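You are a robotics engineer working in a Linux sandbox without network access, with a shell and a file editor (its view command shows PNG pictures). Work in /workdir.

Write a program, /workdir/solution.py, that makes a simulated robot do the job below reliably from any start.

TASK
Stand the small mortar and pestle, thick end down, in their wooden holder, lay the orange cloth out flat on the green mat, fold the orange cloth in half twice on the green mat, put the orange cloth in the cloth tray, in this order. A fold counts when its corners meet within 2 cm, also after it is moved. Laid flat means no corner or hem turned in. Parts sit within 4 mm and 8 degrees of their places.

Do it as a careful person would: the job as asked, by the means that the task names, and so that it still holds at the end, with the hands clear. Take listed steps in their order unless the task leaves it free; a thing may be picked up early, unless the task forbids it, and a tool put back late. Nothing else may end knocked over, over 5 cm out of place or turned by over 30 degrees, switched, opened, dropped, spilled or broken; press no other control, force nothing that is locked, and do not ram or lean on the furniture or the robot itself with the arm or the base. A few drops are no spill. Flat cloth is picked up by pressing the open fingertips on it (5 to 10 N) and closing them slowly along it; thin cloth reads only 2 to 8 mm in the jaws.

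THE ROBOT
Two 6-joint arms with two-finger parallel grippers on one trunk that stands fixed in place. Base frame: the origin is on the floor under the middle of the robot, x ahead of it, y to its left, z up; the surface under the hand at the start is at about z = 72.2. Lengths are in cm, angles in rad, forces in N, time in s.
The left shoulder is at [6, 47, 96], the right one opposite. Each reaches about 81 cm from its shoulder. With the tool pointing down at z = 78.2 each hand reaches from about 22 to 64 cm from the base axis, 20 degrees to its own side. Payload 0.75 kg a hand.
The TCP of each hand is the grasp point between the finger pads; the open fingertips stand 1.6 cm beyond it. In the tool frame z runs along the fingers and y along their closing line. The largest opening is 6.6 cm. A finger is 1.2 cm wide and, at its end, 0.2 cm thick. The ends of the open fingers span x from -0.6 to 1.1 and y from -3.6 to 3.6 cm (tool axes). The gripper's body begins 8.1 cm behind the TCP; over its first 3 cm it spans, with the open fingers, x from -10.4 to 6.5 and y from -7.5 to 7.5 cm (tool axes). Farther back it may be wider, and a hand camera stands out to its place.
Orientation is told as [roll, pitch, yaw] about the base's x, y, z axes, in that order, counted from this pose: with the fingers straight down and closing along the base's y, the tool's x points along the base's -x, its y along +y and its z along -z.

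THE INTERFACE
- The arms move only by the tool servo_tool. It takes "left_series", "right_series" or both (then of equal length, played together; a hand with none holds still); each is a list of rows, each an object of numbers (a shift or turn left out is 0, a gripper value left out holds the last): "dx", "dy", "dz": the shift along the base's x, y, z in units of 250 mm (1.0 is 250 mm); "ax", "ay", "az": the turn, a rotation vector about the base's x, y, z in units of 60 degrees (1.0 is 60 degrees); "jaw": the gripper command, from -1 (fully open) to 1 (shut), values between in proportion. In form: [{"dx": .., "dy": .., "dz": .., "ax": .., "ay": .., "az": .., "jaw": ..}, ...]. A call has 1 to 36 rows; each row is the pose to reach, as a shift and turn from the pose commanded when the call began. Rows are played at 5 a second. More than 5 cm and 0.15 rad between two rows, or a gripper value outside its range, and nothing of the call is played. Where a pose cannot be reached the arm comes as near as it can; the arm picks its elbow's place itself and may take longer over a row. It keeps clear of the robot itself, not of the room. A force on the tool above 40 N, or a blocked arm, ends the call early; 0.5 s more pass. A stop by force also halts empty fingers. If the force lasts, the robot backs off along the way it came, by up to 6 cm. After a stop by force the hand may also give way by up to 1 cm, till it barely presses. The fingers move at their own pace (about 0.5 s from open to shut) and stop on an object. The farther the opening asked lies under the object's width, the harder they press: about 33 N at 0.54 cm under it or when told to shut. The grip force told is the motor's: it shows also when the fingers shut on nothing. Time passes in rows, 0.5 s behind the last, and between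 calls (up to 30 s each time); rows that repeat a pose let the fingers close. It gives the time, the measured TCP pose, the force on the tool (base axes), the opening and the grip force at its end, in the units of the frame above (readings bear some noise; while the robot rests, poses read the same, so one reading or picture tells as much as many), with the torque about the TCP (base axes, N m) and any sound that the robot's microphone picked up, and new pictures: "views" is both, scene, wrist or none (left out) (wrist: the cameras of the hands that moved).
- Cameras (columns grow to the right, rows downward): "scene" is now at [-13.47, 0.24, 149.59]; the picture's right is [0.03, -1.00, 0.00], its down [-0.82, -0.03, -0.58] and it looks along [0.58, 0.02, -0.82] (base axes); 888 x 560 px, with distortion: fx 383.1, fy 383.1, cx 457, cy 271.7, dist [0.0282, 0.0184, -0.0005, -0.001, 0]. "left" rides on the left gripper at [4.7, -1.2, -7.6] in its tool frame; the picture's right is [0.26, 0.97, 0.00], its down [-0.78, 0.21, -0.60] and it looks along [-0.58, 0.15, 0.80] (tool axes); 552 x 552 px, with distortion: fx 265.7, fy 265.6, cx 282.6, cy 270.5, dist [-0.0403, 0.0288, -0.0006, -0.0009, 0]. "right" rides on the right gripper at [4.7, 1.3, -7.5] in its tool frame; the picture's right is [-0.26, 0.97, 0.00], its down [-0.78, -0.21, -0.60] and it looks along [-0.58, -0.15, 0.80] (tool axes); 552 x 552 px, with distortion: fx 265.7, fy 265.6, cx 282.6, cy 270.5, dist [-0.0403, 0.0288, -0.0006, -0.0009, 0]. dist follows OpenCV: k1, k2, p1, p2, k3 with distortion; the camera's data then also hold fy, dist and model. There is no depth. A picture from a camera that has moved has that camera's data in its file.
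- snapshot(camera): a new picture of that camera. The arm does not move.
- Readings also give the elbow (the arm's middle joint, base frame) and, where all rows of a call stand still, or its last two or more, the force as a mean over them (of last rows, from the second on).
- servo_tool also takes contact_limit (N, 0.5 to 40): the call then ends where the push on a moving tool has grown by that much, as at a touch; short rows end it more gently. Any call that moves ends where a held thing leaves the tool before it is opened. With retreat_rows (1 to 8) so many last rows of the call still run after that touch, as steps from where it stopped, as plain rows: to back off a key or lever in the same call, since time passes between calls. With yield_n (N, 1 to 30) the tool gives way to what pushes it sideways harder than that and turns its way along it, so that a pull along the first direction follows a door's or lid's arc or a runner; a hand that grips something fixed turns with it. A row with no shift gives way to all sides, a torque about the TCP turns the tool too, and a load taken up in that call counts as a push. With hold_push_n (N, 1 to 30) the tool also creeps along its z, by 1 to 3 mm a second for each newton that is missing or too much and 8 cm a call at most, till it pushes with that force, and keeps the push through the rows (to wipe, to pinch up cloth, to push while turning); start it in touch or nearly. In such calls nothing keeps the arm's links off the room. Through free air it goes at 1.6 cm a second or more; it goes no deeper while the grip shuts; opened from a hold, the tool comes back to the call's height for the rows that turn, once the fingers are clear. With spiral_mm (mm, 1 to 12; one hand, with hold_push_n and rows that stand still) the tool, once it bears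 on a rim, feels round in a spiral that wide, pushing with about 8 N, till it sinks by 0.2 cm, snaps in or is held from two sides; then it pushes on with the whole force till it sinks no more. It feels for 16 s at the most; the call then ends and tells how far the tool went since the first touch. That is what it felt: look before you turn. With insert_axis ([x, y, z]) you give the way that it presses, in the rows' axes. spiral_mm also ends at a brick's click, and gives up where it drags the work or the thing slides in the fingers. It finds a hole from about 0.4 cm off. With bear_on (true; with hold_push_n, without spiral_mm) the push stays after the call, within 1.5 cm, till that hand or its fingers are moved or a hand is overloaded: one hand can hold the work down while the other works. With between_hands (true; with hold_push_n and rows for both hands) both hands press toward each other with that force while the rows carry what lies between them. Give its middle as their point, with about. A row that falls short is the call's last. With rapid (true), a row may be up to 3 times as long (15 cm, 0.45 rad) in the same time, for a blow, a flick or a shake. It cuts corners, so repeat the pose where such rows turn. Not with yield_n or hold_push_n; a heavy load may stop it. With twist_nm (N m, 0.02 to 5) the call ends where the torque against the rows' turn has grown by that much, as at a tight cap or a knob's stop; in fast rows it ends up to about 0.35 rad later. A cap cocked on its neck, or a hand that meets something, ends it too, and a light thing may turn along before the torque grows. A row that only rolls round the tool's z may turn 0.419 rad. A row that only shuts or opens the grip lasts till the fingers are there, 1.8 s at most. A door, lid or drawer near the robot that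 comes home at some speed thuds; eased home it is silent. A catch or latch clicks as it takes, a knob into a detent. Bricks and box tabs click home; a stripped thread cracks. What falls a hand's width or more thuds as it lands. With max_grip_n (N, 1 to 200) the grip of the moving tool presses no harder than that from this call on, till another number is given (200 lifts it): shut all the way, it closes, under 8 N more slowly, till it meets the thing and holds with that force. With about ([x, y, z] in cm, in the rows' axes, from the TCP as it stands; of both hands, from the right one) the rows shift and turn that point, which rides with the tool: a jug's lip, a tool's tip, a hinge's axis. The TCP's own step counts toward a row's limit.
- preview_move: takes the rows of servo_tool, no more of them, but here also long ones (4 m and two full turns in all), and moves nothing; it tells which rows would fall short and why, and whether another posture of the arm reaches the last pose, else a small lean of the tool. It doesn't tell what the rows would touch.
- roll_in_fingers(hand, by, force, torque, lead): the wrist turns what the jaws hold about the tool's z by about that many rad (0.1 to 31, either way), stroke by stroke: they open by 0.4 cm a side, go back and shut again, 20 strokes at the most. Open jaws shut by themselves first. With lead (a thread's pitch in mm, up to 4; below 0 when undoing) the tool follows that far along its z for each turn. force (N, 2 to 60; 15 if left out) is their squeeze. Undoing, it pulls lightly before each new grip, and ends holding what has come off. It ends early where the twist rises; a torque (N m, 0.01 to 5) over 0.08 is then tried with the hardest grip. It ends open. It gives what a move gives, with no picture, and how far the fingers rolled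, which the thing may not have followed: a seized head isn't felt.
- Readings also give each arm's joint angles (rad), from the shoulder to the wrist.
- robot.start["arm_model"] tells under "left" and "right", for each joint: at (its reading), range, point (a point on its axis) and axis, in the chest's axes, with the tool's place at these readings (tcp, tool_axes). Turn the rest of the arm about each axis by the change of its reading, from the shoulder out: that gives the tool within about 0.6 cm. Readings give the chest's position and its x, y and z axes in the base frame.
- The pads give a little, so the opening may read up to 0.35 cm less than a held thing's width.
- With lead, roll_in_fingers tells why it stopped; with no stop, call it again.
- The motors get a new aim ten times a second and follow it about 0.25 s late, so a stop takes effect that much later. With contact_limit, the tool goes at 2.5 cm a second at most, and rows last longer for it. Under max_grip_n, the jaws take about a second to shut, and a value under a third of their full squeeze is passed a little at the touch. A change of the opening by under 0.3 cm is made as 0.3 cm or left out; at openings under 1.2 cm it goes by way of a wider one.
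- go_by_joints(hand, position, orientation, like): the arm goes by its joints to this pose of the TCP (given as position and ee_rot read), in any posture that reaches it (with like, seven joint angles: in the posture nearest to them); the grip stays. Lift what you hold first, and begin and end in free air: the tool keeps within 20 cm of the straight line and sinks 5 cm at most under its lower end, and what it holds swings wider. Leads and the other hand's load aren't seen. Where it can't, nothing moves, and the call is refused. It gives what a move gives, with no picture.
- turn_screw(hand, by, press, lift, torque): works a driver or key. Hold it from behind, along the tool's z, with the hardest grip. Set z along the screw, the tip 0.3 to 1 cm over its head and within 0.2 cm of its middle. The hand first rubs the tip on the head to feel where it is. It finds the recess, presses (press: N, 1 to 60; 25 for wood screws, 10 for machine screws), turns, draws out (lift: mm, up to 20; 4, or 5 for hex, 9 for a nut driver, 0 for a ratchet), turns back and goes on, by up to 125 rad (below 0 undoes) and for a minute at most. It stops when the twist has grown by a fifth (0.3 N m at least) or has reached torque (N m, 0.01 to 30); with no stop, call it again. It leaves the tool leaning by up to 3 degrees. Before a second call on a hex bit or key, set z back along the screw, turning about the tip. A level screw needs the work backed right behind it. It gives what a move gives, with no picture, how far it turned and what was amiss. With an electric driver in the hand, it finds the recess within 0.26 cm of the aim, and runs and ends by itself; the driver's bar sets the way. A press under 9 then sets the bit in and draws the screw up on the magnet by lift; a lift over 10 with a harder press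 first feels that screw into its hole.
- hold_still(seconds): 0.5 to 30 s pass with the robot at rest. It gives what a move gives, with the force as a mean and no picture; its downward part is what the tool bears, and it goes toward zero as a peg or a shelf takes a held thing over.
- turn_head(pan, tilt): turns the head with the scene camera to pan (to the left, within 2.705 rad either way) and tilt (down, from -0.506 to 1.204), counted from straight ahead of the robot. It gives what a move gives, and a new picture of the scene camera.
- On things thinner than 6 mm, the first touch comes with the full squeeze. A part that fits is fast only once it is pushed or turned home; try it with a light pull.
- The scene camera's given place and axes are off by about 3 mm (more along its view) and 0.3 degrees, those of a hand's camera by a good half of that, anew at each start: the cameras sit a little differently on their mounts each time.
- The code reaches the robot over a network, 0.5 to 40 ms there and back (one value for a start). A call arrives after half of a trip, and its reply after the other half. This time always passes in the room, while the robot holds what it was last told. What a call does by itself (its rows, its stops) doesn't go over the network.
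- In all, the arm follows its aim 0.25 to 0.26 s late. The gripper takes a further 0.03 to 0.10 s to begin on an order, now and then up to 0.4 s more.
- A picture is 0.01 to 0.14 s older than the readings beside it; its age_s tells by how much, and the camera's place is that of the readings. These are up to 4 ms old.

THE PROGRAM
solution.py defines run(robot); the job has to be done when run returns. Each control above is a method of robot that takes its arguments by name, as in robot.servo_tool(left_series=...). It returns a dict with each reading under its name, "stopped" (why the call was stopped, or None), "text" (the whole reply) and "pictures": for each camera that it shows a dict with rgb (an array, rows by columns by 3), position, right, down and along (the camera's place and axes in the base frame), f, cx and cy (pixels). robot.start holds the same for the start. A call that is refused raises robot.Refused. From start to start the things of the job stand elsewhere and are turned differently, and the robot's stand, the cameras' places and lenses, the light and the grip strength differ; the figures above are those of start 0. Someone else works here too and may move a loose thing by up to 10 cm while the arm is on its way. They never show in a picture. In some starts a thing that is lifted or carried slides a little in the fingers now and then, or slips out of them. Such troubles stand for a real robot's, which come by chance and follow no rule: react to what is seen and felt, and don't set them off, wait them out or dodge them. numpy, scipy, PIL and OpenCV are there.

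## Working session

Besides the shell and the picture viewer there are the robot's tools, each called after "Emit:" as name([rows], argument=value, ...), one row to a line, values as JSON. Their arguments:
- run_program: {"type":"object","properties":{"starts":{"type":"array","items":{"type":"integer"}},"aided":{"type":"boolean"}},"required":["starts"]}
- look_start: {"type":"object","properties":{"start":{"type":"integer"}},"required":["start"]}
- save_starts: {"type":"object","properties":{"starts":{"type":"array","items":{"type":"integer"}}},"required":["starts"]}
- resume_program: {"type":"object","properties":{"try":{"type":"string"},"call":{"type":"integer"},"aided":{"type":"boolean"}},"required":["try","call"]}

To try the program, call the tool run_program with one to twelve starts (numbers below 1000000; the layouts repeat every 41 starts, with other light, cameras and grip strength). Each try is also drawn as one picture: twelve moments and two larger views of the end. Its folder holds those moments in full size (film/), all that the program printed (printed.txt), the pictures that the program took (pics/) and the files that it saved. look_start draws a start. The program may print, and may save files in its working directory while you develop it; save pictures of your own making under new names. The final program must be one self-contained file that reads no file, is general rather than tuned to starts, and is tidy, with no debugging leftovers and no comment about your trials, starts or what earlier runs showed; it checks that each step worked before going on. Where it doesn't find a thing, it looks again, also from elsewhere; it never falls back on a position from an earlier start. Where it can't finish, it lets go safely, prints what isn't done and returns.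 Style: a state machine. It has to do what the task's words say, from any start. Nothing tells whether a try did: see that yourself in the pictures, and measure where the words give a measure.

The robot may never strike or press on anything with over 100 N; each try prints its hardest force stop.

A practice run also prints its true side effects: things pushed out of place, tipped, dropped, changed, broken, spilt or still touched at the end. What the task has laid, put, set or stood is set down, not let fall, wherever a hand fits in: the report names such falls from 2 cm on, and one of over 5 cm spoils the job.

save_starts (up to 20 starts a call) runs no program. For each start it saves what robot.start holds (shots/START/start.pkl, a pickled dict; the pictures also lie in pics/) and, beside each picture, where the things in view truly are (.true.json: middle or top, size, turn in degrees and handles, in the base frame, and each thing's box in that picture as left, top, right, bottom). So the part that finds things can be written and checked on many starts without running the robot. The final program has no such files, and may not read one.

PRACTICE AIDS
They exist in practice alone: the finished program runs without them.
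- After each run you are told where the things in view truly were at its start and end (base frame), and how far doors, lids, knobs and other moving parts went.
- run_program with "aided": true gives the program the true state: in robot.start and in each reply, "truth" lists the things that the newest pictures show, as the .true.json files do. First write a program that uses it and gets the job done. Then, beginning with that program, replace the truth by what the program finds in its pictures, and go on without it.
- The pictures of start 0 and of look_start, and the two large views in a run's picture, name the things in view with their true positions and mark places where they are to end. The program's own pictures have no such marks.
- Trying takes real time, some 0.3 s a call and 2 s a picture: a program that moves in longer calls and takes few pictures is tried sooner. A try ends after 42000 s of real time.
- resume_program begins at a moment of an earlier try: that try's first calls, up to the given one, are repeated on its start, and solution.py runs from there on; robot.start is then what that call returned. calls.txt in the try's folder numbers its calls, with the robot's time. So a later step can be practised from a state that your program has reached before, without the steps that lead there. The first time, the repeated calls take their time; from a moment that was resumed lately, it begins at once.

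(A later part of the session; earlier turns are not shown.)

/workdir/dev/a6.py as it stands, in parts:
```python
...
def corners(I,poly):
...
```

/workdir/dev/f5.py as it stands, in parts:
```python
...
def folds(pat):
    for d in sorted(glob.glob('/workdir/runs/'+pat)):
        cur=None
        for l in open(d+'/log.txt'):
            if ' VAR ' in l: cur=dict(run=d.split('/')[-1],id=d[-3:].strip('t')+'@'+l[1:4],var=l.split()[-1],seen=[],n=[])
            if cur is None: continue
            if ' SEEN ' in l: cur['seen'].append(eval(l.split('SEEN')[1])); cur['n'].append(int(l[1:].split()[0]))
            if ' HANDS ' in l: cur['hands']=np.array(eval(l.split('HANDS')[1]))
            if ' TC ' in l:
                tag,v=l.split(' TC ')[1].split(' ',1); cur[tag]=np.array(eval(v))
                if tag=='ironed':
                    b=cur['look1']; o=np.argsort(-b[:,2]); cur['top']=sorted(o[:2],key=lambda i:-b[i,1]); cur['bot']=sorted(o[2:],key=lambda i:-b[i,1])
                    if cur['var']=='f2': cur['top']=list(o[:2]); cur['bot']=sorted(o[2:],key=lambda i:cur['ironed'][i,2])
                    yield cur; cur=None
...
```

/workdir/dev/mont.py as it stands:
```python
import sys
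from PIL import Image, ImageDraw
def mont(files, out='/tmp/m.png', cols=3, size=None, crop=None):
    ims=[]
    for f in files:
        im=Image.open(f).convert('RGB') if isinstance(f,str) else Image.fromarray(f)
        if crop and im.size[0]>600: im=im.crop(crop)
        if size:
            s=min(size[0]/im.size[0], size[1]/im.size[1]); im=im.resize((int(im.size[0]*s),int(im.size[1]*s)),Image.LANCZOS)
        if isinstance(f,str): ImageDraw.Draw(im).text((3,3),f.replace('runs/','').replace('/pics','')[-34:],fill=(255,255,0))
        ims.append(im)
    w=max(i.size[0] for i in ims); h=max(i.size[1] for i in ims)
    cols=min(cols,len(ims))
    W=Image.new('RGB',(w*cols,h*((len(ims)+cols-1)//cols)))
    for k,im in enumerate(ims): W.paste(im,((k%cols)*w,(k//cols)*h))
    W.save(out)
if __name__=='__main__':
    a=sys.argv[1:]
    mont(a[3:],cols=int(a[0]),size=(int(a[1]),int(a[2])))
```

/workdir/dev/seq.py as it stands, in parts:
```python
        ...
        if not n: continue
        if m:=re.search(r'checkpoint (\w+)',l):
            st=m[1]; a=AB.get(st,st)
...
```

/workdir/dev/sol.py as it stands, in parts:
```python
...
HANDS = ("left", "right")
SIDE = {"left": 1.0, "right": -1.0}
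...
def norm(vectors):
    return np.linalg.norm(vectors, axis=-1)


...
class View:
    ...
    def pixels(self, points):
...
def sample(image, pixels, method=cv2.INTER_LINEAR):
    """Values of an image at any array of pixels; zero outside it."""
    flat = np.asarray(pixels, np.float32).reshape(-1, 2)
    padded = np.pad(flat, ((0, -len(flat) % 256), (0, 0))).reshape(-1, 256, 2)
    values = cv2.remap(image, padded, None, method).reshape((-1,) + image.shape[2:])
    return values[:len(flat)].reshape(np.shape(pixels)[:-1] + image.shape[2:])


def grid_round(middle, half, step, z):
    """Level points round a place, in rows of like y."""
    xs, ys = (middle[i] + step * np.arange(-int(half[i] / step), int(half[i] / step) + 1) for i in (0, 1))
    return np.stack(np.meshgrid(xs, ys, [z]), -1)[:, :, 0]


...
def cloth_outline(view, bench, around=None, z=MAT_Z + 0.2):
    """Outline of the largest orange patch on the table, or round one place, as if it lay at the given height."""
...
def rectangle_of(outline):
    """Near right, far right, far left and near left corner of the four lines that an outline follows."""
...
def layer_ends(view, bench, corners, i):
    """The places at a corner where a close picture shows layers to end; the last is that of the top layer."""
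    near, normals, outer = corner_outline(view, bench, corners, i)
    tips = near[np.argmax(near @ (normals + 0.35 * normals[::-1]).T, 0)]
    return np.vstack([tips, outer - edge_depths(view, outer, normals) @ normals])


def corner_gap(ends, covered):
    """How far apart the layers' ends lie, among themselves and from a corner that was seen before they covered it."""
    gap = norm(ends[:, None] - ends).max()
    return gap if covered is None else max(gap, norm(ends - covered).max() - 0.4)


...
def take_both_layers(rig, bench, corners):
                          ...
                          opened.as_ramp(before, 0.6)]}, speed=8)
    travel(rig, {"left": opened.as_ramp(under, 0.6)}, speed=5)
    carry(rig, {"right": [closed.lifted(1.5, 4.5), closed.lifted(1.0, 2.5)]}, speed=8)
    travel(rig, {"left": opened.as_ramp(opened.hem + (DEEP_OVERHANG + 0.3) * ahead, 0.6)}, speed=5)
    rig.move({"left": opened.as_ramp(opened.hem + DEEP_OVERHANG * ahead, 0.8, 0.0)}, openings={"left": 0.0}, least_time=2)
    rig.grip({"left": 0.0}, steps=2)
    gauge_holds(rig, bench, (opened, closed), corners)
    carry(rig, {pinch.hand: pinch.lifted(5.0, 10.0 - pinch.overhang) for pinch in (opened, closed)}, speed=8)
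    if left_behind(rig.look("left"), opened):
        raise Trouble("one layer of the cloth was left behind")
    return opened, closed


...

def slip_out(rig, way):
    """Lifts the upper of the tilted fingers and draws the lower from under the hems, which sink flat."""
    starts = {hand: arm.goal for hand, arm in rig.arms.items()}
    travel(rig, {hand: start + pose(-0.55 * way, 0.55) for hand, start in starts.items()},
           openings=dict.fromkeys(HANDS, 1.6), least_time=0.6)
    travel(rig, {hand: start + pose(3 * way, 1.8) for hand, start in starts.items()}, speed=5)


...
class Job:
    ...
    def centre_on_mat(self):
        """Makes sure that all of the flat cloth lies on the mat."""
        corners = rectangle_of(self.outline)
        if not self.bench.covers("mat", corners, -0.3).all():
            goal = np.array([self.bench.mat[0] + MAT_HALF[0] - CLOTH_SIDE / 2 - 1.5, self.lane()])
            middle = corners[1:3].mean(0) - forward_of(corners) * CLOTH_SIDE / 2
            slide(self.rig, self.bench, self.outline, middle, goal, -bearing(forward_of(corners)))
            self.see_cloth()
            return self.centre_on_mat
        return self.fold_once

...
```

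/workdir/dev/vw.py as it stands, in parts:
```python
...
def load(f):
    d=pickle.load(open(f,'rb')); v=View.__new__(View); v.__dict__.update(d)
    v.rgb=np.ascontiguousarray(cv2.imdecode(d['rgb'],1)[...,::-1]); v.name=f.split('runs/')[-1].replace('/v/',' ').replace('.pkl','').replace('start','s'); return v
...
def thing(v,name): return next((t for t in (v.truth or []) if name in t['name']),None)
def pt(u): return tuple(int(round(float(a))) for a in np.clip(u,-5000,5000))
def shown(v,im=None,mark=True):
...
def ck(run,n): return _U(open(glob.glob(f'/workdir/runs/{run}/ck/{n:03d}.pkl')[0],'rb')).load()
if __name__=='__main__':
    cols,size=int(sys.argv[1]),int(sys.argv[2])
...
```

Emit:
resume_program(try="094_start169", call=309, aided=true)

```text
start 169: the program ran to its end; ended at 598 s after 61 calls; force stops 0; side effects: none; picture: runs/095_start169/film.png
truly, at the start (base frame, cm): small cream mortar middle [25.4, 21.0, 73.7], turned -96.0 degrees; small cream pestle middle [25.1, 28.3, 75.5], turned -97.0 degrees; orange cloth middle [40.5, 25.7, 73.9], its own corners [[45.3, 21.0, 72.3], [36.0, 20.7, 72.1], [41.4, 18.0, 77.3], [47.0, 36.7, 72.1]], 27% lying open; green mat top [36.5, -7.0, 72.2], turned -90.0 degrees; cloth tray top [40.0, -39.5, 72.4], turned -90.0 degrees
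truly, at the end (base frame, cm): small cream mortar middle [23.0, -34.1, 74.5], turned -96.0 degrees; small cream pestle middle [23.0, -43.2, 76.3], turned -96.0 degrees; orange cloth middle [33.8, 2.8, 72.6], its own corners [[41.3, 10.1, 73.3], [42.4, 9.2, 72.3], [42.1, 9.3, 72.6], [42.3, 9.5, 72.8]], 27% lying open; green mat top [36.5, -7.0, 72.2], turned -90.0 degrees; cloth tray top [40.0, -39.5, 72.4], turned -90.0 degrees; wooden mortar holder middle [23.0, -38.4, 73.7], turned -90.0 degrees; cloth tray middle [40.0, -39.5, 73.2], turned -90.0 degrees; leaflet middle [71.1, -4.0, 85.3], turned 90.0 degrees
```

```bash
cd /workdir; grep -E 'RES|TROUBLE|Error|STOP' runs/095*/log.txt | cut -c1-200
```

```text
[1 t=470 r=1] RES start [-1.2, 0.8, 1.3, 0.0, 0.0, 0.0, -0.3, 0.1, 0.3, -0.1, 0.3, 0.4] 0
[9 t=499 r=27] RES wait [-1.2, 0.8, 1.3, 0.0, 0.0, 0.0, -0.3, 0.1, 0.3, -0.1, 0.3, 0.4]
[13 t=507 r=46] RES   pressed [-1.1, 0.8, 0.2] [-1.48, 0.74, 0.47] [-2.3  2.6  6.9]
[16 t=510 r=53] RES 0.3 3 2 [-1.2, 0.8, 1.1]
[23 t=536 r=142] RES   pressed [-1.2, 0.9, 0.2] [-1.55, 0.64, 0.49] [-3.5  3.4  6.8]
[26 t=538 r=148] RES 0.3 3 20 [-1.1, 0.9, 1.1]
[30 t=547 r=175] RES   pressed [-1.0, 0.9, 0.2] [-1.72, 0.89, 0.42] [-3.5  3.  14.3]
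[33 t=550 r=182] RES 0.5 12 5 [-1.1, 0.8, 1.1]
[37 t=560 r=222] RES   pressed [-1.0, 0.8, 0.8] [-2.42, -0.48, 0.4] [-7.7  7.5 14.2]
[40 t=562 r=231] RES 1.7 12 5 [-1.2, 0.9, 1.0]
[44 t=571 r=260] RES   pressed [-1.2, 0.8, 1.1] [-3.56, -1.37, 0.35] [-3.7  3.3 14.9]
[47 t=574 r=268] RES 3.3 12 5 [-1.1, 0.9, 1.0]
[52 t=588 r=336] RES   pressed [-1.1, 0.8, 0.2] [-1.91, 0.33, 0.45] [-5.1  6.2 21. ]
[55 t=591 r=347] RES 1.0 20 10 [-1.1, 0.9, 1.0]
```

```bash
cd /workdir
cd dev; cat > f9.py <<'E'
from f5 import *
R=[]
for p in ('085*','086*','087*','094*'):
  for d in sorted(glob.glob('/workdir/runs/'+p)):
    st=''
    for l in open(d+'/log.txt'):
        if m:=re.search(r'checkpoint (\w+)',l): st=m[1]; k=0
        if 'slip_out' in l and '(' in l and st=='fold_once':
            c,o,t=eval(l[l.rindex('(['):]); c=np.array(c); c=c[np.argsort(c[:,1])]
            e=[(a-b)[0]*np.sign((a-b)[2]+.01) for a,b in (c[:2],c[2:])]; R.append((np.mean(e),abs(e[0]-e[1]),t-72.2,o))
R=np.array(sorted(R)); print(len(R)); print(' | '.join('%.1f %.1f %.1f'%tuple(r[:3]) for r in R if r[1]<1.0))
E
python3 f9.py; python3 vw.py 4 400 '095*:004*' '095*:007*' '095*:058*' '095*:061*'
```

```text
71
-1.7 0.3 1.7 | -1.5 0.3 1.6 | -1.4 1.0 1.7 | -1.2 0.4 1.7 | -0.9 0.6 1.6 | -0.8 0.1 1.6 | -0.8 0.5 2.7 | -0.5 0.2 2.1 | -0.5 0.6 1.7 | -0.4 0.5 1.7 | -0.3 0.7 1.2 | -0.3 0.2 1.4 | -0.2 0.3 1.7 | -0.2 0.2 1.7 | -0.1 0.6 1.1 | -0.1 0.1 1.1 | -0.0 0.2 1.5 | 0.0 0.2 0.9 | 0.0 0.6 1.8 | 0.0 0.7 1.5 | 0.1 0.4 1.7 | 0.1 0.7 1.5 | 0.2 0.9 1.8 | 0.4 0.1 1.7 | 0.5 0.7 1.6 | 0.6 0.5 1.7 | 0.7 0.7 2.8 | 0.8 0.5 1.7 | 0.8 0.9 2.0 | 0.9 0.7 1.9 | 0.9 0.2 1.7 | 1.0 0.8 1.8 | 1.1 0.2 2.0 | 1.2 0.0 1.7 | 1.4 0.1 2.5 | 1.6 0.5 1.8 | 2.0 0.7 2.0
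```

View /tmp/m.png

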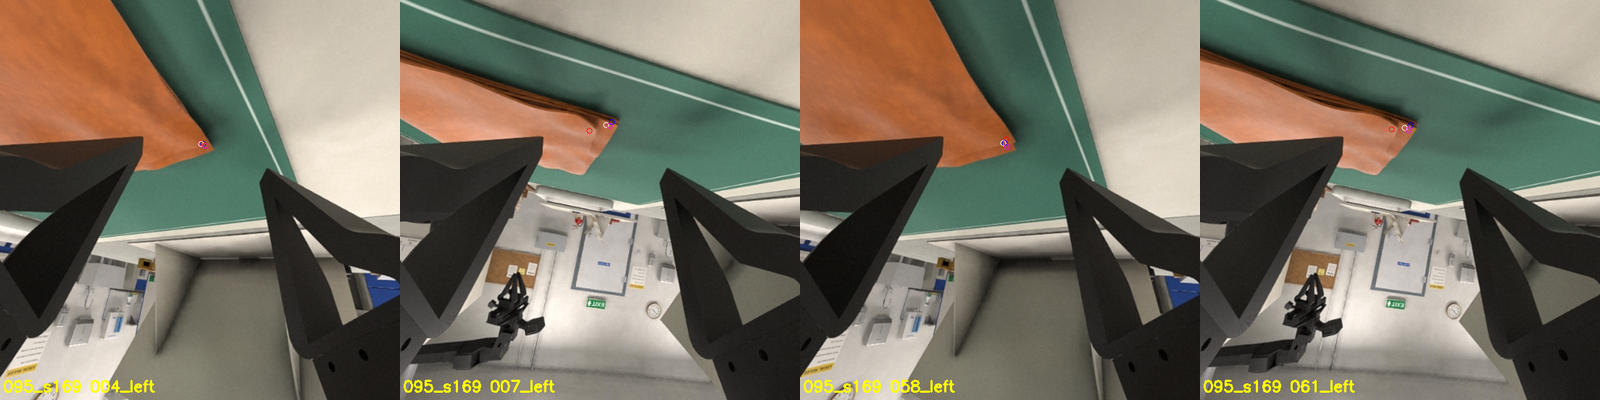

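```bash
cd /workdir/dev; cat > f10.py <<'E'
from vw import *
import re
f=lambda v:'(%s)'%' '.join('%4.1f'%x for x in v)
for p in sys.argv[1:]:
  for d in sorted(glob.glob('/workdir/runs/'+p)):
    cks=[(int(m[1]),m[2]) for l in open(d+'/log.txt') if (m:=re.match(r'\[(\d+) .*checkpoint (\w+)',l))]
    for k,(n,s) in enumerate(cks[:-2]):
        if s=='fold_again' and cks[k+1][1]=='check_packet':
            T=[]
            for fn in sorted(glob.glob(d+'/v/*.pkl')):
                i=int(os.path.basename(fn).split('_')[0])
                if n-2<=i<=cks[k+2][0]:
                    t=next((t for t in pickle.load(open(fn,'rb'))['truth'] or [] if 'orange cloth' in t['name']),None)
                    if t: T.append(np.array(t['own_corners']))
            o=np.argsort(-T[0][:,1]); far=np.argsort(max(T,key=lambda c:c[:,2].max())[:,2])
            a,b=sorted(far[2:],key=lambda i:T[0][i,2]); c,e=sorted(far[:2],key=lambda i:T[0][i,2])
            print(d[-12:],n,'3-4:',f(T[0][b]-T[0][a]),' '.join('%.1f'%norm(t[a]-t[b]) for t in T),'| 2-1: %.1f %.1f'%(norm(T[0][c]-T[0][e]),norm(T[-1][c]-T[-1][e])))
E
python3 f10.py '083*' '085*' '086*' '094*'
```

```text
085_start100 387 3-4: (-0.3 -0.2  0.6) 0.7 1.5 1.4 1.4 1.1 1.3 0.5 0.6 0.6 0.9 0.8 0.8 | 2-1: 0.7 0.4
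085_start101 313 3-4: (-0.2  0.4  0.9) 1.0 1.0 1.0 0.9 1.2 1.3 1.2 1.3 1.3 1.4 1.5 1.5 | 2-1: 1.4 1.9
085_start125 325 3-4: (-0.1  0.3  0.5) 0.6 0.6 0.6 0.5 0.5 0.7 0.6 0.6 0.8 0.7 0.7 | 2-1: 0.3 0.4
/085_start86 735 3-4: ( 1.8 -0.2  0.5) 1.9 1.9 1.9 3.2 2.8 3.3 3.3 3.3 3.5 3.5 3.5 | 2-1: 1.4 1.0
/085_start96 479 3-4: ( 0.2  0.1  0.1) 0.2 0.3 0.3 0.4 0.3 0.6 0.6 0.6 0.8 0.7 0.7 | 2-1: 1.1 1.0
/085_start97 547 3-4: ( 1.6  0.1  0.6) 1.7 1.6 1.6 2.4 2.8 4.8 4.8 4.8 3.7 4.1 4.1 | 2-1: 1.4 1.3
/086_start22 338 3-4: ( 0.7 -0.8  0.6) 1.2 1.1 1.1 0.4 0.8 2.8 2.8 2.8 1.5 0.8 0.8 | 2-1: 1.2 0.6
/086_start24 473 3-4: (-0.2 -0.4  0.1) 0.5 0.4 0.4 0.4 0.9 0.9 0.9 1.1 1.0 1.0 0.9 1.0 1.0 | 2-1: 0.2 0.2
/086_start28 286 3-4: (-0.6 -0.1  0.2) 0.6 0.5 0.5 0.3 0.2 2.2 2.1 2.1 2.1 2.2 2.0 2.0 | 2-1: 0.6 0.6
/086_start29 299 3-4: ( 0.2 -0.4  0.1) 0.5 0.5 0.5 0.3 0.2 0.2 0.3 0.2 0.2 0.2 0.4 0.4 0.4 | 2-1: 0.6 0.5
094_start168 268 3-4: ( 0.7 -0.9  0.1) 1.1 1.1 1.1 1.1 0.5 0.4 0.5 0.8 0.6 0.6 0.6 0.6 0.5 0.5 | 2-1: 0.3 0.4
094_start168 506 3-4: ( 0.0  0.3  0.2) 0.4 0.4 0.3 0.3 0.4 0.7 1.0 1.3 0.5 0.8 0.8 0.8 0.6 0.6 0.6 | 2-1: 0.5 0.4
094_start169 261 3-4: (-0.2  0.1  0.7) 0.7 0.8 0.8 0.8 0.9 0.8 0.8 1.0 1.0 1.1 1.0 1.4 1.5 1.5 | 2-1: 1.0 0.4
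094_start170 431 3-4: ( 0.0 -0.6  0.7) 0.9 1.0 0.9 0.9 0.9 1.6 1.8 1.6 0.6 0.5 0.5 0.5 0.5 0.6 0.6 | 2-1: 0.7 0.5
094_start171 399 3-4: ( 0.0  0.2  0.7) 0.7 0.9 0.9 1.0 1.6 2.1 1.8 0.8 0.9 0.9 1.0 1.3 1.2 1.2 | 2-1: 1.3 1.2
094_start172 436 3-4: (-0.4  0.0  0.3) 0.5 0.7 0.7 0.4 1.1 1.8 0.8 0.5 0.6 0.6 0.9 1.1 1.1 | 2-1: 0.8 0.7
094_start175 322 3-4: ( 0.5 -0.5  0.2) 0.7 0.9 0.9 0.8 1.2 1.9 1.9 2.7 2.5 2.5 2.6 2.6 2.6 2.6 | 2-1: 0.5 0.4
```

```bash
cd /workdir/dev; cat > f11.py <<'E'
from vw import *
import re
ims=[]
for a in sys.argv[3:]:
    r,n0=a.split(':'); d='/workdir/runs/'+r
    n=next(int(l[1:].split()[0]) for l in open(d+'/log.txt') if 'left_behind' in l and int(l[1:].split()[0])>int(n0))
    vs=[v for v in sorted(glob.glob(d+'/v/*left.pkl'))]; k=vs.index(f'{d}/v/{n:03d}_left.pkl')
    for f in vs[k-1:k+2]:
        v=load(f); im=shown(v)[130:490,130:490].copy(); cv2.putText(im,v.name,(4,20),0,0.6,(255,255,0),2); ims.append(im)
S=int(sys.argv[2]); mont(ims,cols=int(sys.argv[1]),size=(S,S))
E
python3 f11.py 6 280 094_start175:322 086_start28:286 085_start86:735 085_start97:547 094_start169:261 094_start171:399
```

```text
(no output)
```

View /tmp/m.png

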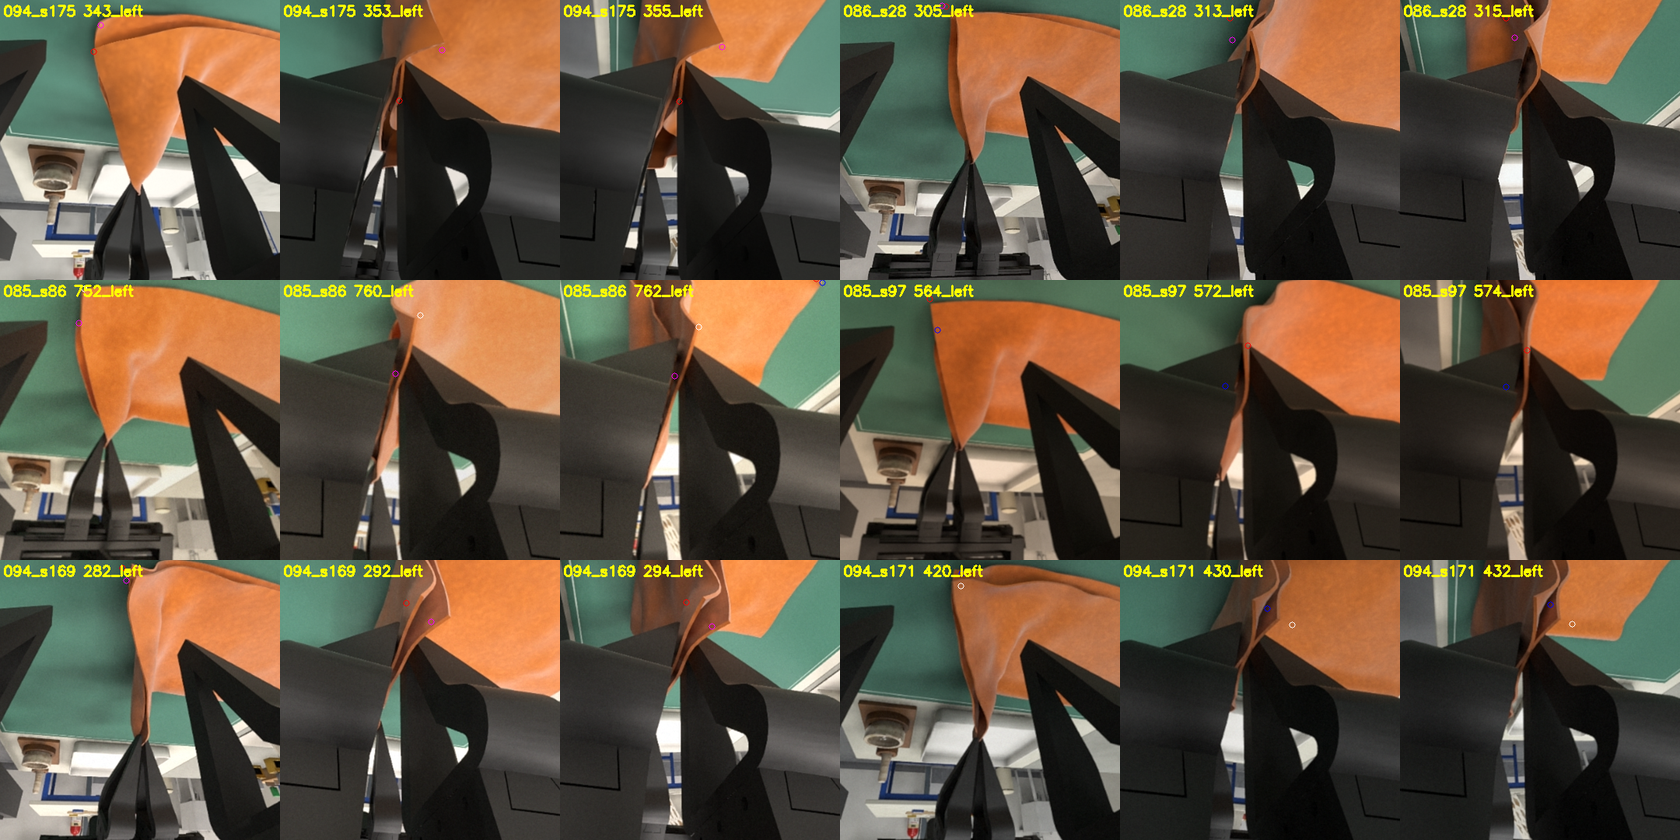

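```bash
cd /workdir/dev; cat > f12.py <<'E'
from vw import *
import re
f=lambda v:'(%s)'%' '.join('%4.1f'%x for x in v)
for p in sys.argv[1:]:
  for d in sorted(glob.glob('/workdir/runs/'+p)):
    L=open(d+'/log.txt').readlines()
    cks=[(int(m[1]),m[2]) for l in L if (m:=re.match(r'\[(\d+) .*checkpoint (\w+)',l))]
    for k,(n,s) in enumerate(cks[:-1]):
        if s=='fold_again':
            V=[]
            for fn in sorted(glob.glob(d+'/v/*.pkl')):
                i=int(os.path.basename(fn).split('_')[0])
                if n<i<=cks[k+1][0] and 'scene' not in fn:
                    v=pickle.load(open(fn,'rb')); t=next((t for t in v['truth'] or [] if 'orange cloth' in t['name']),None)
                    if t: V.append((np.array(t['own_corners']),v['hands'],fn))
            if len(V)<3: continue
            c=V[0][0]; a,b=sorted(np.argsort(c[:,0])[:2],key=lambda i:c[i,2])
            lift=[x for x in V if x[1]['right'][1]<1 and x[1]['left'][1]>3]; held=[x for x in V if x[1]['left'][1]<1 and x[1]['right'][1]<1]
            if not lift: continue
            print(d[-12:].replace('_start',' '),n,'w %.2f'%lift[-1][1]['right'][1],'h %.1f'%(lift[-1][1]['right'][0][2]-72.2),'dy',*['%4.1f'%(x[0][b]-x[0][a])[1] for x in V[:1]+lift],'bot moved %.1f'%(lift[-1][0][a]-c[a])[1],'held',*[f(x[0][b]-x[0][a])+' w %.2f'%x[1]['left'][1] for x in held[-1:]],cks[k+1][1][:7])
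E
python3 f12.py '083*' '085*' '086*' '094*'
```

```text
/083 87 319 w 0.22 h 6.3 dy -0.1  0.0  0.2  0.1 bot moved -1.5 held ( 0.1 -0.1  0.1) w 0.25 put_in_
/083 89 272 w 0.24 h 9.0 dy -0.5 -0.3 -0.4 -0.7 -0.7 -0.8 bot moved -3.5 held ( 0.4 -1.9  0.7) w 0.24 put_in_
/083 90 257 w 0.24 h 6.2 dy -0.3 -0.1 -0.3 -0.6 bot moved -1.4 held ( 0.4 -0.4  0.3) w 0.24 put_in_
/083 91 333 w 0.20 h 6.3 dy  0.5  0.1 -0.4 -0.5 bot moved -0.6 held ( 0.7  0.3  0.4) w 0.23 put_in_
/083 92 282 w 0.17 h 5.0 dy -2.4 -2.3 -1.3 bot moved -1.7 held (-0.5 -2.2  1.2) w 0.25 put_in_
/083 93 351 w 0.21 h 6.1 dy -0.2 -0.1 -0.5 -0.8 bot moved -1.4 held ( 0.1 -0.2  0.2) w 0.24 put_in_
085 100 387 w 0.21 h 4.8 dy -0.8 -0.5 -0.5 bot moved -1.7 held ( 0.6 -0.2  0.1) w 0.24 check_p
085 101 313 w 0.21 h 6.4 dy -0.2 -0.3 -0.2 -0.4 bot moved -2.9 held ( 0.2 -0.9  0.9) w 0.24 check_p
085 125 325 w 0.24 h 4.8 dy -0.3 -0.3 -0.1 bot moved -1.4 held ( 0.5 -0.1  0.4) w 0.24 check_p
/085 86 735 w 0.22 h 4.8 dy  1.8  3.1  2.8 bot moved -3.3 held ( 0.0  3.2  0.8) w 0.20 check_p
/085 96 479 w 0.29 h 4.8 dy  0.1  0.0 -0.1 bot moved -1.5 held ( 0.1  0.0  0.6) w 0.25 check_p
/085 97 547 w 0.24 h 4.9 dy  1.6  2.4  2.6 bot moved -4.2 held (-0.3  4.3  2.0) w 0.22 check_p
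/086 22 338 w 0.23 h 5.0 dy  0.7 -0.2  0.2 bot moved -2.9 held ( 0.4  1.9  2.0) w 0.26 check_p
/086 24 473 w 0.18 h 7.5 dy -0.2 -0.4 -0.8 -0.8 -0.7 bot moved -1.6 held ( 0.2 -1.0  0.1) w 0.25 check_p
/086 28 286 w 0.26 h 6.1 dy -0.5 -0.2  0.1  0.9 bot moved -2.1 held (-0.6  1.4  1.4) w 0.21 check_p
/086 29 299 w 0.22 h 7.6 dy  0.2  0.1  0.1  0.2  0.3 bot moved -1.5 held ( 0.1  0.0  0.2) w 0.22 check_p
094 168 268 w 0.20 h 7.8 dy  0.7  0.7  0.1 -0.1 -0.3 bot moved 0.0 held ( 0.6  0.2  0.0) w 0.24 check_p
094 168 506 w 0.24 h 7.6 dy  0.1  0.1  0.1  0.2 -0.1 bot moved -0.5 held ( 0.5  0.0  0.6) w 0.24 check_p
094 169 261 w 0.21 h 7.5 dy -0.4 -0.4 -0.4 -0.3 -0.3 bot moved 0.0 held ( 0.8 -0.4  0.4) w 0.25 check_p
094 170 431 w 0.18 h 7.5 dy -0.1 -0.2 -0.5 -0.5 -0.5 bot moved -1.1 held ( 0.3 -0.3  0.2) w 0.24 check_p
094 171 399 w 0.19 h 7.7 dy -0.2 -0.2  0.2  0.5  0.1 bot moved -1.1 held ( 0.9 -0.3  0.4) w 0.26 check_p
094 172 436 w 0.21 h 6.2 dy -0.6 -0.3 -0.2 -0.2 bot moved -0.6 held ( 0.0 -0.3  0.5) w 0.21 check_p
094 175 322 w 0.22 h 7.6 dy  0.5  0.5  1.0  1.9  1.9 bot moved -3.2 held ( 1.1  2.2 -0.7) w 0.25 check_p
```

```bash
cd /workdir/dev; cat > f13.py <<'E'
from vw import *
from f5 import folds
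np.set_printoptions(precision=2,suppress=True,linewidth=200)
R=[]
for c in folds(sys.argv[1]):
    if c['var']=='f2': continue
    d='/workdir/runs/'+c['run']; n0=c['n'][0]
    n,ov=[(int(l[1:].split()[0]),eval(l[l.index("('OVER"):])[1]) for l in open(d+'/log.txt') if 'OVER' in l and int(l[1:].split()[0])<n0][-1]
    v=load(f'{d}/v/{n:03d}_scene.pkl'); G=np.array(thing(v,'orange cloth')['own_corners'])
    for k,h in enumerate(HANDS):
        t,b=c['top'][k],c['bot'][k]; I=c['ironed']; H=c['hands'][k]
        if c['seen'][0][k] is None: continue
        R.append([(I[t]-I[b])[0],ov[k],31.2-(G[b,0]-v.hands[h][0][0]),c['seen'][0][k][0]-c['look1'][b,0],c['look1'][b,2]-72.3,(c['look2']-c['look1'])[b,0],H[0]-c['look2'][b,0],I[t,0]-H[0],v.hands[h][1],c['look1'][b,0]-26])
R=np.array(R); N='final gauge truegauge seeerr zfar moved hand-bot landed-hand width far-26'.split()
print(N); print(R.mean(0)); print(R.std(0)); print(np.corrcoef(R.T)[[0,1,5,7]])
if len(sys.argv)>2: print(R[np.argsort(R[:,7])].round(1))
E
python3 f13.py '094*' 1
```

```text
['final', 'gauge', 'truegauge', 'seeerr', 'zfar', 'moved', 'hand-bot', 'landed-hand', 'width', 'far-26']
[ 0.49  1.3   2.41  0.72  0.61  0.24 -1.44  1.96  0.24 15.52]
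[0.96 0.81 0.8  0.7  0.63 0.52 1.16 0.9  0.17 0.88]
[[ 1.   -0.52 -0.2   0.31  0.39 -0.19  0.65  0.22 -0.28 -0.4 ]
 [-0.52  1.    0.79  0.15 -0.08 -0.05 -0.58  0.25  0.29  0.27]
 [-0.19 -0.05 -0.06 -0.04  0.03  1.   -0.47  0.41  0.07 -0.21]
 [ 0.22  0.25  0.15 -0.26  0.01  0.41 -0.56  1.   -0.08 -0.07]]
[[ 0.   0.5  1.4  0.7  0.  -0.2 -0.2 -0.2  0.2 16.5]
 [ 1.1  0.6  2.2  1.8  1.2 -0.4  1.   0.1  0.2 16. ]
 [ 0.7  0.5  1.3  0.9  0.7  0.1 -0.2  0.6  0.2 15.3]
 [ 0.5  0.5  2.6  1.   1.   0.   0.1  0.7  0.2 15.8]
 [ 0.3  0.5  2.2  1.2  1.7  0.2 -0.2  0.8  0.2 15.2]
 [ 1.   0.9  2.   1.5  0.   0.  -0.   0.8  0.2 15.3]
 [-1.6  3.2  4.2  1.2  0.5 -0.1 -2.4  0.9  1.  15.8]
 [-0.7  2.2  3.4  0.9  0.   0.  -2.   0.9  0.2 15.8]
 [ 1.3  0.5  2.   1.3  1.4  0.   0.3  0.9  0.2 14.3]
 [ 0.9  1.7  3.   2.5  1.5 -0.4  0.6  1.   0.2 15.3]
 [ 0.4  1.   2.   0.7  0.   0.3 -0.8  1.1  0.2 15.8]
 [ 0.5  0.7  2.6  0.8  1.3  0.  -0.4  1.3  0.2 14.6]
 [-0.4  0.5  1.2  0.2  0.8  0.5 -1.5  1.4  0.2 15.5]
 [ 0.4  1.5  2.1  0.6  0.  -0.1 -1.3  1.4  0.2 16.4]
 [-0.5  1.1  2.4  0.5  1.1  0.  -1.4  1.6  0.2 15.5]
 [ 0.4  0.8  1.3 -0.1  0.   0.2 -1.4  1.6  0.2 15.7]
 [-0.2  1.4  2.5  0.8  0.   0.7 -2.   1.6  1.1 15.3]
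 [ 0.1  0.7  1.8  0.   0.   0.2 -1.6  1.7  0.2 15.9]
 [-0.1  1.7  2.5  0.1  0.   0.  -2.1  1.8  0.2 17.1]
 [-1.6  2.7  3.1  0.6  0.   0.7 -3.5  1.8  0.2 15.4]
 [ 0.1  1.2  1.7  0.2  0.   0.1 -1.6  1.8  0.2 16. ]
 [ 0.5  1.5  3.   1.1  1.2  0.2 -1.2  1.8  0.2 15.8]
 [-0.1  0.5  1.  -0.2  0.1  0.7 -2.1  1.9  0.2 16. ]
 [ 0.7  1.   1.8  0.   0.  -0.4 -1.2  1.9  0.2 17. ]
 [ 2.   0.5  1.8  0.2  0.6 -0.5 -0.5  2.2  0.2 16.3]
 [ 3.3  0.5  2.6  1.6  1.9 -0.5  1.2  2.3  0.2 14.4]
 [ 1.5  0.5  1.9  0.5  0.   0.2 -1.   2.3  0.2 13.6]
 [ 0.9  0.5  1.5  0.1  0.6  0.3 -1.4  2.3  0.2 15.3]
 [ 0.2  1.9  3.3  1.3  1.5  0.8 -2.2  2.4  0.3 15.3]
 [ 0.6  1.9  4.1  1.6  1.2  0.4 -1.3  2.4  0.2 14.5]
 [ 0.   2.3  3.2  0.7  0.9  0.  -2.1  2.4  0.2 15.9]
 [-0.3  2.7  3.9  0.8  0.   0.  -2.5  2.4  0.3 15.7]
 [ 1.3  2.   3.1  1.3  0.5  0.1 -1.2  2.5  0.2 14.3]
 [ 0.9  0.6  1.6 -0.6  0.  -0.1 -1.8  2.5  0.2 14.5]
 [ 0.6  0.7  2.   1.2  0.8  1.7 -1.8  2.5  0.2 13.6]
 [-0.3  2.2  2.8 -0.4  0.  -0.1 -2.9  2.5  0.2 14.8]
 [ 0.1  1.2  2.   0.6  0.   1.3 -2.7  2.6  0.2 15.1]
 [-0.8  1.8  2.1 -0.8  0.  -0.1 -3.6  2.6  0.2 17.5]
 [ 1.5  1.6  3.6  1.4  1.6  0.  -0.6  2.6  0.2 14.2]
 [ 1.6  0.5  2.4  1.   1.7  0.7 -1.2  2.8  0.2 15.5]
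 [ 1.3  2.7  4.2  2.3  1.5  0.2 -1.1  2.8  0.3 16.7]
 [ 0.   2.3  2.6  0.2  0.   0.  -2.9  2.9  0.3 17.5]
 [ 0.8  0.5  1.9  0.8  0.6  1.9 -2.2  3.   0.2 15.4]
 [ 2.5  1.2  2.4  1.5  1.1  0.3 -0.8  3.2  0.2 14.4]
 [ 0.   2.1  2.2 -0.1  0.   0.4 -3.2  3.3  0.2 16.3]
 [-0.7  3.4  3.5  0.8  1.1  0.6 -3.8  3.4  0.2 16. ]
 [ 0.1  1.   2.6  0.1  1.1  1.6 -3.2  3.7  0.2 15.9]
 [ 2.5  0.5  1.3 -0.1  0.   0.  -1.3  3.7  0.2 15.2]]
```

```bash
cd /workdir/dev; grep -n "OUTLINE_STEP =" ../src/*.py; sed -n '/^def fit_line/,/^def crossing/p' ../src/20*.py; cat > f14.py <<'E'
from vw import *
from f5 import folds
np.set_printoptions(precision=2,suppress=True,linewidth=200)
R=[];ims=[]
for c in folds(sys.argv[1]):
    if c['var']=='f2': continue
    d='/workdir/runs/'+c['run']; n0=c['n'][0]
    for k,h in enumerate(HANDS):
        t,b=c['top'][k],c['bot'][k]; I=c['ironed']; T=c['look1'][b]; tip=np.array(c['seen'][0][k])
        v=load(f'{d}/v/{n0-1+k:03d}_{h}.pkl'); bench=ck(c['run'],int(sorted(glob.glob(d+'/ck/*'))[3][-7:-4]))[0].bench
        al=np.array([0,-SIDE[h]]); o=cloth_outline(v,bench,tip+6*al); s=(o-tip)@al
        O=c['look1'][c['bot'][1-k]]
        xs=[o[abs(s-q)<0.6][:,0].max(initial=0)-(T[0]+(O-T)[0]*q/31) for q in (2,4,6,8,10,12)]
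        R.append([(I[t]-I[b])[0],T[2]-72.3,tip[0]-T[0],*xs])
        g=grid_round(T[:2]+6*al,(10,10),0.1,72.4); im=np.dstack([sample(v.rgb[...,j].astype(np.float32),v.pixels(g)) for j in range(3)]).astype(np.uint8)
        cv2.circle(im,pt((T[:2]-g[0,0,:2])*10),2,(0,0,255),1); cv2.putText(im,'%s %.1f'%(c['id'],T[2]-72.3),(2,12),0,0.45,(255,255,0),1); ims.append(im)
R=np.array(R); R[R<-5]=np.nan; print(np.nanmean(R,0),np.nanstd(R,0),np.isnan(R).sum(0),sep='\n')
mont([ims[i] for i in np.argsort(-R[:,2])[:16]],cols=8,size=(200,200))
E
python3 f14.py '094*'
```

```text
../src/20_mat.py:3:OUTLINE_STEP = 0.25
def fit_line(points):
    """A point on, and the direction of, the line that most of the points follow."""
    line = cv2.fitLine(np.asarray(points, np.float32), cv2.DIST_L1, 0, 0.001, 0.001).ravel().astype(float)
    return line[2:], line[:2]


def crossing(first, second):
[0.49 0.61 0.72 0.69 0.66 0.58 0.52 0.53 0.49]
[0.96 0.63 0.7  0.55 0.48 0.44 0.43 0.42 0.44]
[0 0 0 0 0 0 0 0 9]
```

View /tmp/m.png

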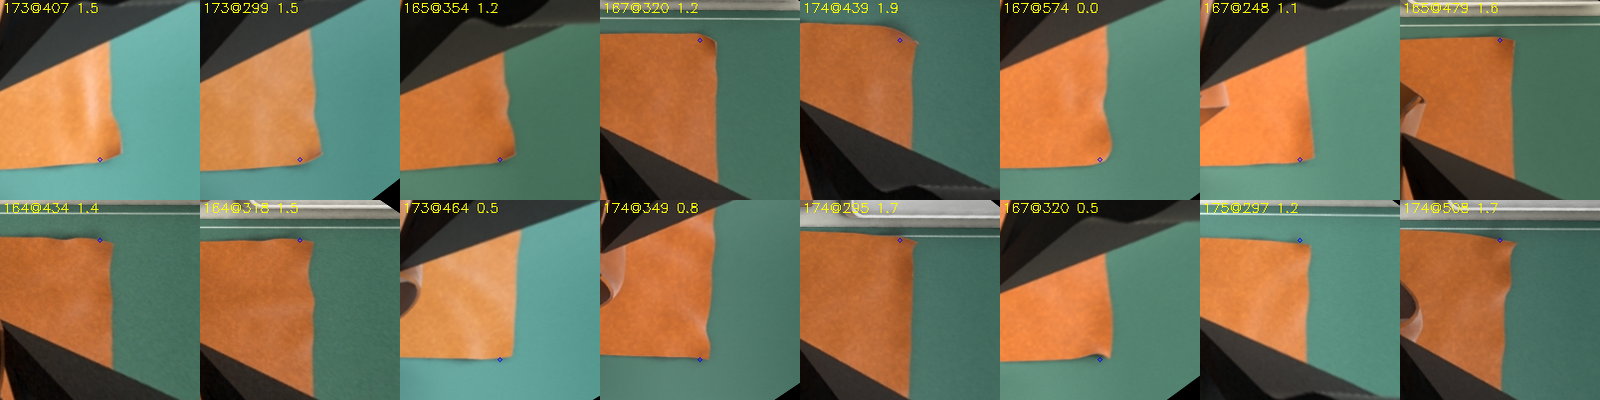

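```bash
cd /workdir/dev; cat > tm.py <<'E'
import sys,glob,re,collections,numpy as np
S=collections.defaultdict(list)
for d in sorted(glob.glob('/workdir/runs/'+sys.argv[1])):
    c=[(m[4],int(m[1]),int(m[2]),int(m[3])) for l in open(d+'/log.txt') if (m:=re.match(r'\[(\d+) t=(\d+) r=(\d+)\] checkpoint (\w+)',l))]
    for a,b in zip(c,c[1:]): S[a[0]].append(np.subtract(b[1:],a[1:]))
for k,v in S.items():
    if np.sum(v,0)[2]>300: print(k,len(v),np.mean(v,0).round(),np.sum(v,0)[2])
E
python3 tm.py '094*'; for d in ../runs/094*; do awk '/checkpoint/{s=$NF} /OVER/&&s=="fold_again"{sub(/.*OVER/,""); printf "%s ",$0}' $d/log.txt; done; echo; cat > g1.py <<'E'
# collect corner views with truth
from vw import *
import re
out=[]
for p in ('085*','086*','087*','094*',*sys.argv[1:]):
  for d in sorted(glob.glob('/workdir/runs/'+p)):
    L=open(d+'/log.txt').readlines(); cs=sorted(glob.glob(d+'/ck/*'))
    for l,l2 in zip(L,L[1:]):
        if m:=re.match(r'\[(\d+) .*layer_ends\s+(\[[^\]]*\]) (\d) ->',l):
            f=glob.glob(f'{d}/v/{int(m[1]):03d}_*')[0]; cov=re.search(r'corner_gap \[[^\]]*\] (\[[^\]]*\]|None)',l2)
            out.append((f,np.reshape(eval(m[2]),(4,2)),int(m[3]),cov and eval(cov[1]),cs[-1]))
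pickle.dump(out,open('/tmp/corners.pkl','wb')); print(len(out))
E
python3 g1.py
```

```text
set_up 12 [27. 32. 43.] 516
find_piece 61 [6. 7. 9.] 536
relay_piece 25 [20. 23. 25.] 626
seat_piece 24 [32. 33. 37.] 877
judge_cloth 152 [2. 4. 7.] 991
draw_out 26 [ 9. 20. 81.] 2098
lay_from_tip 24 [ 5. 14. 68.] 1636
spread 101 [ 6. 14. 54.] 5451
lay_from_side 69 [ 6. 14. 72.] 4985
smooth 44 [ 14.  36. 104.] 4582
fold_once 24 [ 19.  33. 124.] 2973
check_strip 24 [ 19.  52. 124.] 2969
fold_again 7 [ 39.  67. 280.] 1963
check_packet 7 [10. 26. 63.] 443
put_in_tray 6 [ 18.  44. 173.] 1040
', [4.0, 1.43]) ', [2.59, 1.83]) ', [1.85, 2.18]) ', [1.98, 2.5]) ', [2.16, 2.13]) ', [1.87, 2.71]) ', [2.24, 2.73]) 
173
```

```bash
cd /workdir/dev; cat > g2.py <<'E'
from vw import *
R=[];ims=[];B={}
for f,corners,i,cov,c in pickle.load(open('/tmp/corners.pkl','rb')):
    v=load(f); t=thing(v,'orange cloth')
    if not t: continue
    if c not in B: B[c]=vw_ck=ck(c.split('/')[-3],int(os.path.basename(c)[:-4]))[0].bench
    T=np.array(t['own_corners']); T=T[norm(T[:,:2]-corners[i])<8]
    if len(T)<2: continue
    e=layer_ends(v,B[c],corners,i)
    R.append([len(T),norm(T[:,None,:2]-T[:,:2]).max(),norm(T[:,None]-T).max(),corner_gap(e,None),corner_gap(e,cov)])
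    u=v.pixels(T); m=v.pixels(np.r_[e.mean(0),72.5]); h=70; S=200; k=S/(2*h)
    im=cv2.resize(cv2.getRectSubPix(v.rgb,(2*h,2*h),tuple(map(float,m))),(S,S),interpolation=cv2.INTER_CUBIC)
    for j in range(len(T)): cv2.circle(im,pt((u[j]-m)*k+S/2),2,(0,0,255) if T[j,2]==T[:,2].min() else (255,255,255),1)
    cv2.putText(im,'%s %.1f s%.1f'%(v.name.split('_')[1],R[-1][1],R[-1][3]),(2,12),0,0.45,(255,255,0),1); ims.append(im)
R=np.array(R); edges=[0,.5,.9,1.3,1.7,2.2,9]
for col in (3,4): print(np.histogram2d(R[:,1],R[:,col],[edges,edges])[0].astype(int))
d=np.minimum(R[:,3],2.2)-np.minimum(R[:,1],2.2); o=np.argsort(d)
mont([ims[i] for i in [*o[:16],*o[-8:]]],cols=8,size=(200,200))
E
python3 g2.py
```

```text
[[ 8 17  4  1  1  0]
 [ 6 11 15  3  1  2]
 [ 3  3  6 11  2  0]
 [ 3  1  1  7 10  2]
 [ 1  1  2  1  8 14]
 [ 3  4  3  0  0 18]]
[[ 6 15  7  2  1  0]
 [ 5  8 16  5  1  3]
 [ 2  1  7 11  2  2]
 [ 1  3  1  6 10  3]
 [ 0  1  2  2  7 15]
 [ 0  0  2  2  3 21]]
```

View /tmp/m.png

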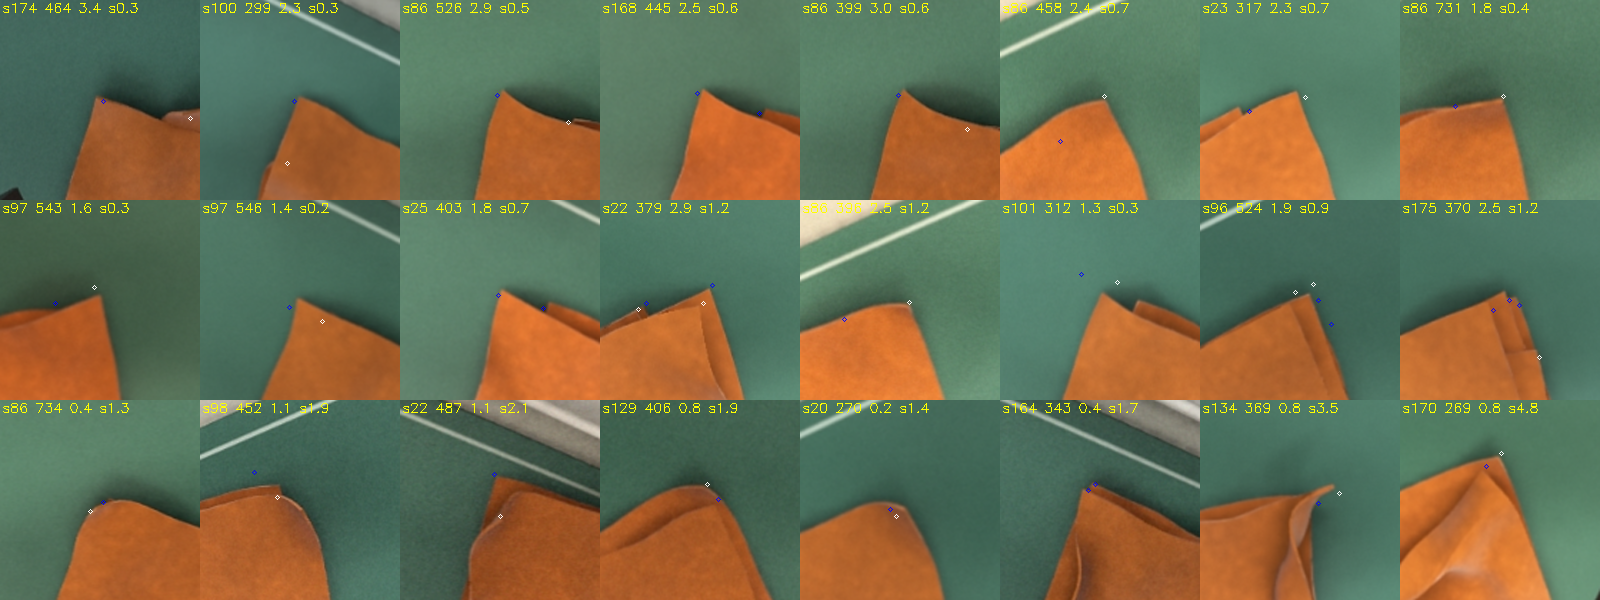

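```bash
cd /workdir/dev
cat > h1.py <<'E'
from vw import *
import re
def lays(*pats):
 for p in pats:
  for d in sorted(glob.glob('/workdir/runs/'+p)):
    prev=None;pend=False;bench=None;var={}
    for l in open(d+'/log.txt'):
        if 'checkpoint lay_from_side' in l: pend=True
        if 'TROUBLE' in l: pend=False
        if ' VARS ' in l: var=eval(l.split('VARS')[1])
        if ' LOOK ' in l and '([' in l:
            n=int(l[1:].split()[0]); t=eval(l[l.rindex('(['):])
            if pend and prev:
                bench=bench or ck(d.split('/')[-1],int(os.path.basename(sorted(glob.glob(d+'/ck/*'))[-1])[:-4]))[0].bench
                C=np.array(t[0]); off=np.full(4,9.); ids=np.argsort(C[:,0])[[0,2,3,1]]
                if t[1]>0.85:
                    r=rectangle_of(cloth_outline(load(f'{d}/v/{n:03d}_scene.pkl'),bench)); ids=norm(r[:,None]-C[:,:2]).argmin(1); off=norm(C[ids,:2]-r)
                yield dict(run=d[-12:],n=n,open0=prev[1],open=t[1],z0=np.array(prev[0])[ids,2]-72.3,z=C[ids,2]-72.3,off=off,**var)
            pend=False; prev=t
if __name__=='__main__':
    L=[l for l in lays(*sys.argv[1:]) if l['open0']>0.93 and l['open']>0.85]; print(len(L))
    z0=np.array([l['z0'][[0,3]] for l in L]).ravel(); off=np.array([l['off'][[0,3]] for l in L]).ravel()
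    for a,b in ((-1,.3),(.3,.8),(.8,1.3),(1.3,5)):
        m=(z0>=a)&(z0<b); print(a,b,m.sum(),np.sort(off[m]).round(1))
    print('far z',np.sort(np.array([l['z'][[1,2]] for l in L]).ravel()).round(1)); print('far off',np.sort(np.array([l['off'][[1,2]] for l in L]).ravel()).round(1))
E
python3 h1.py '085*' '086*' '094*'
```

```text
28
-1 0.3 34 [0.1 0.1 0.2 0.2 0.2 0.3 0.3 0.3 0.3 0.4 0.4 0.4 0.4 0.4 0.4 0.5 0.5 0.5 0.5 0.5 0.6 0.6 0.6 0.9 0.9 1.4 1.6 1.6 1.6 1.9 2.1 2.5 3.4 4.8]
0.3 0.8 12 [0.1 0.2 0.2 0.3 0.3 0.3 0.4 0.7 1.  1.3 2.  4.2]
0.8 1.3 5 [0.1 0.4 1.  2.1 2.2]
1.3 5 5 [0.1 0.7 1.  1.6 2.8]
far z [-0.2 -0.2 -0.2 -0.2 -0.1  0.   0.   0.   0.   0.   0.   0.   0.   0.   0.   0.   0.1  0.1  0.2  0.2  0.2  0.2  0.2  0.2  0.3  0.3  0.4  0.5  0.5  0.7  0.7  0.8  0.8  0.8  0.8  0.8  0.9  0.9  0.9
  1.   1.1  1.1  1.1  1.1  1.3  1.3  1.3  1.4  1.5  1.5  1.5  1.8  1.9  1.9  2.5  2.7]
far off [0.1 0.1 0.1 0.2 0.3 0.3 0.3 0.3 0.3 0.3 0.3 0.3 0.3 0.3 0.4 0.4 0.5 0.6 0.6 0.7 0.8 0.8 0.9 0.9 1.  1.1 1.2 1.2 1.2 1.2 1.4 1.6 1.6 1.8 1.8 1.8 1.9 2.  2.2 2.2 2.4 2.5 2.8 3.2 3.4 3.5 3.6 3.8 3.9
 4.2 4.6 4.7 4.8 6.1 7.5 7.6]
```

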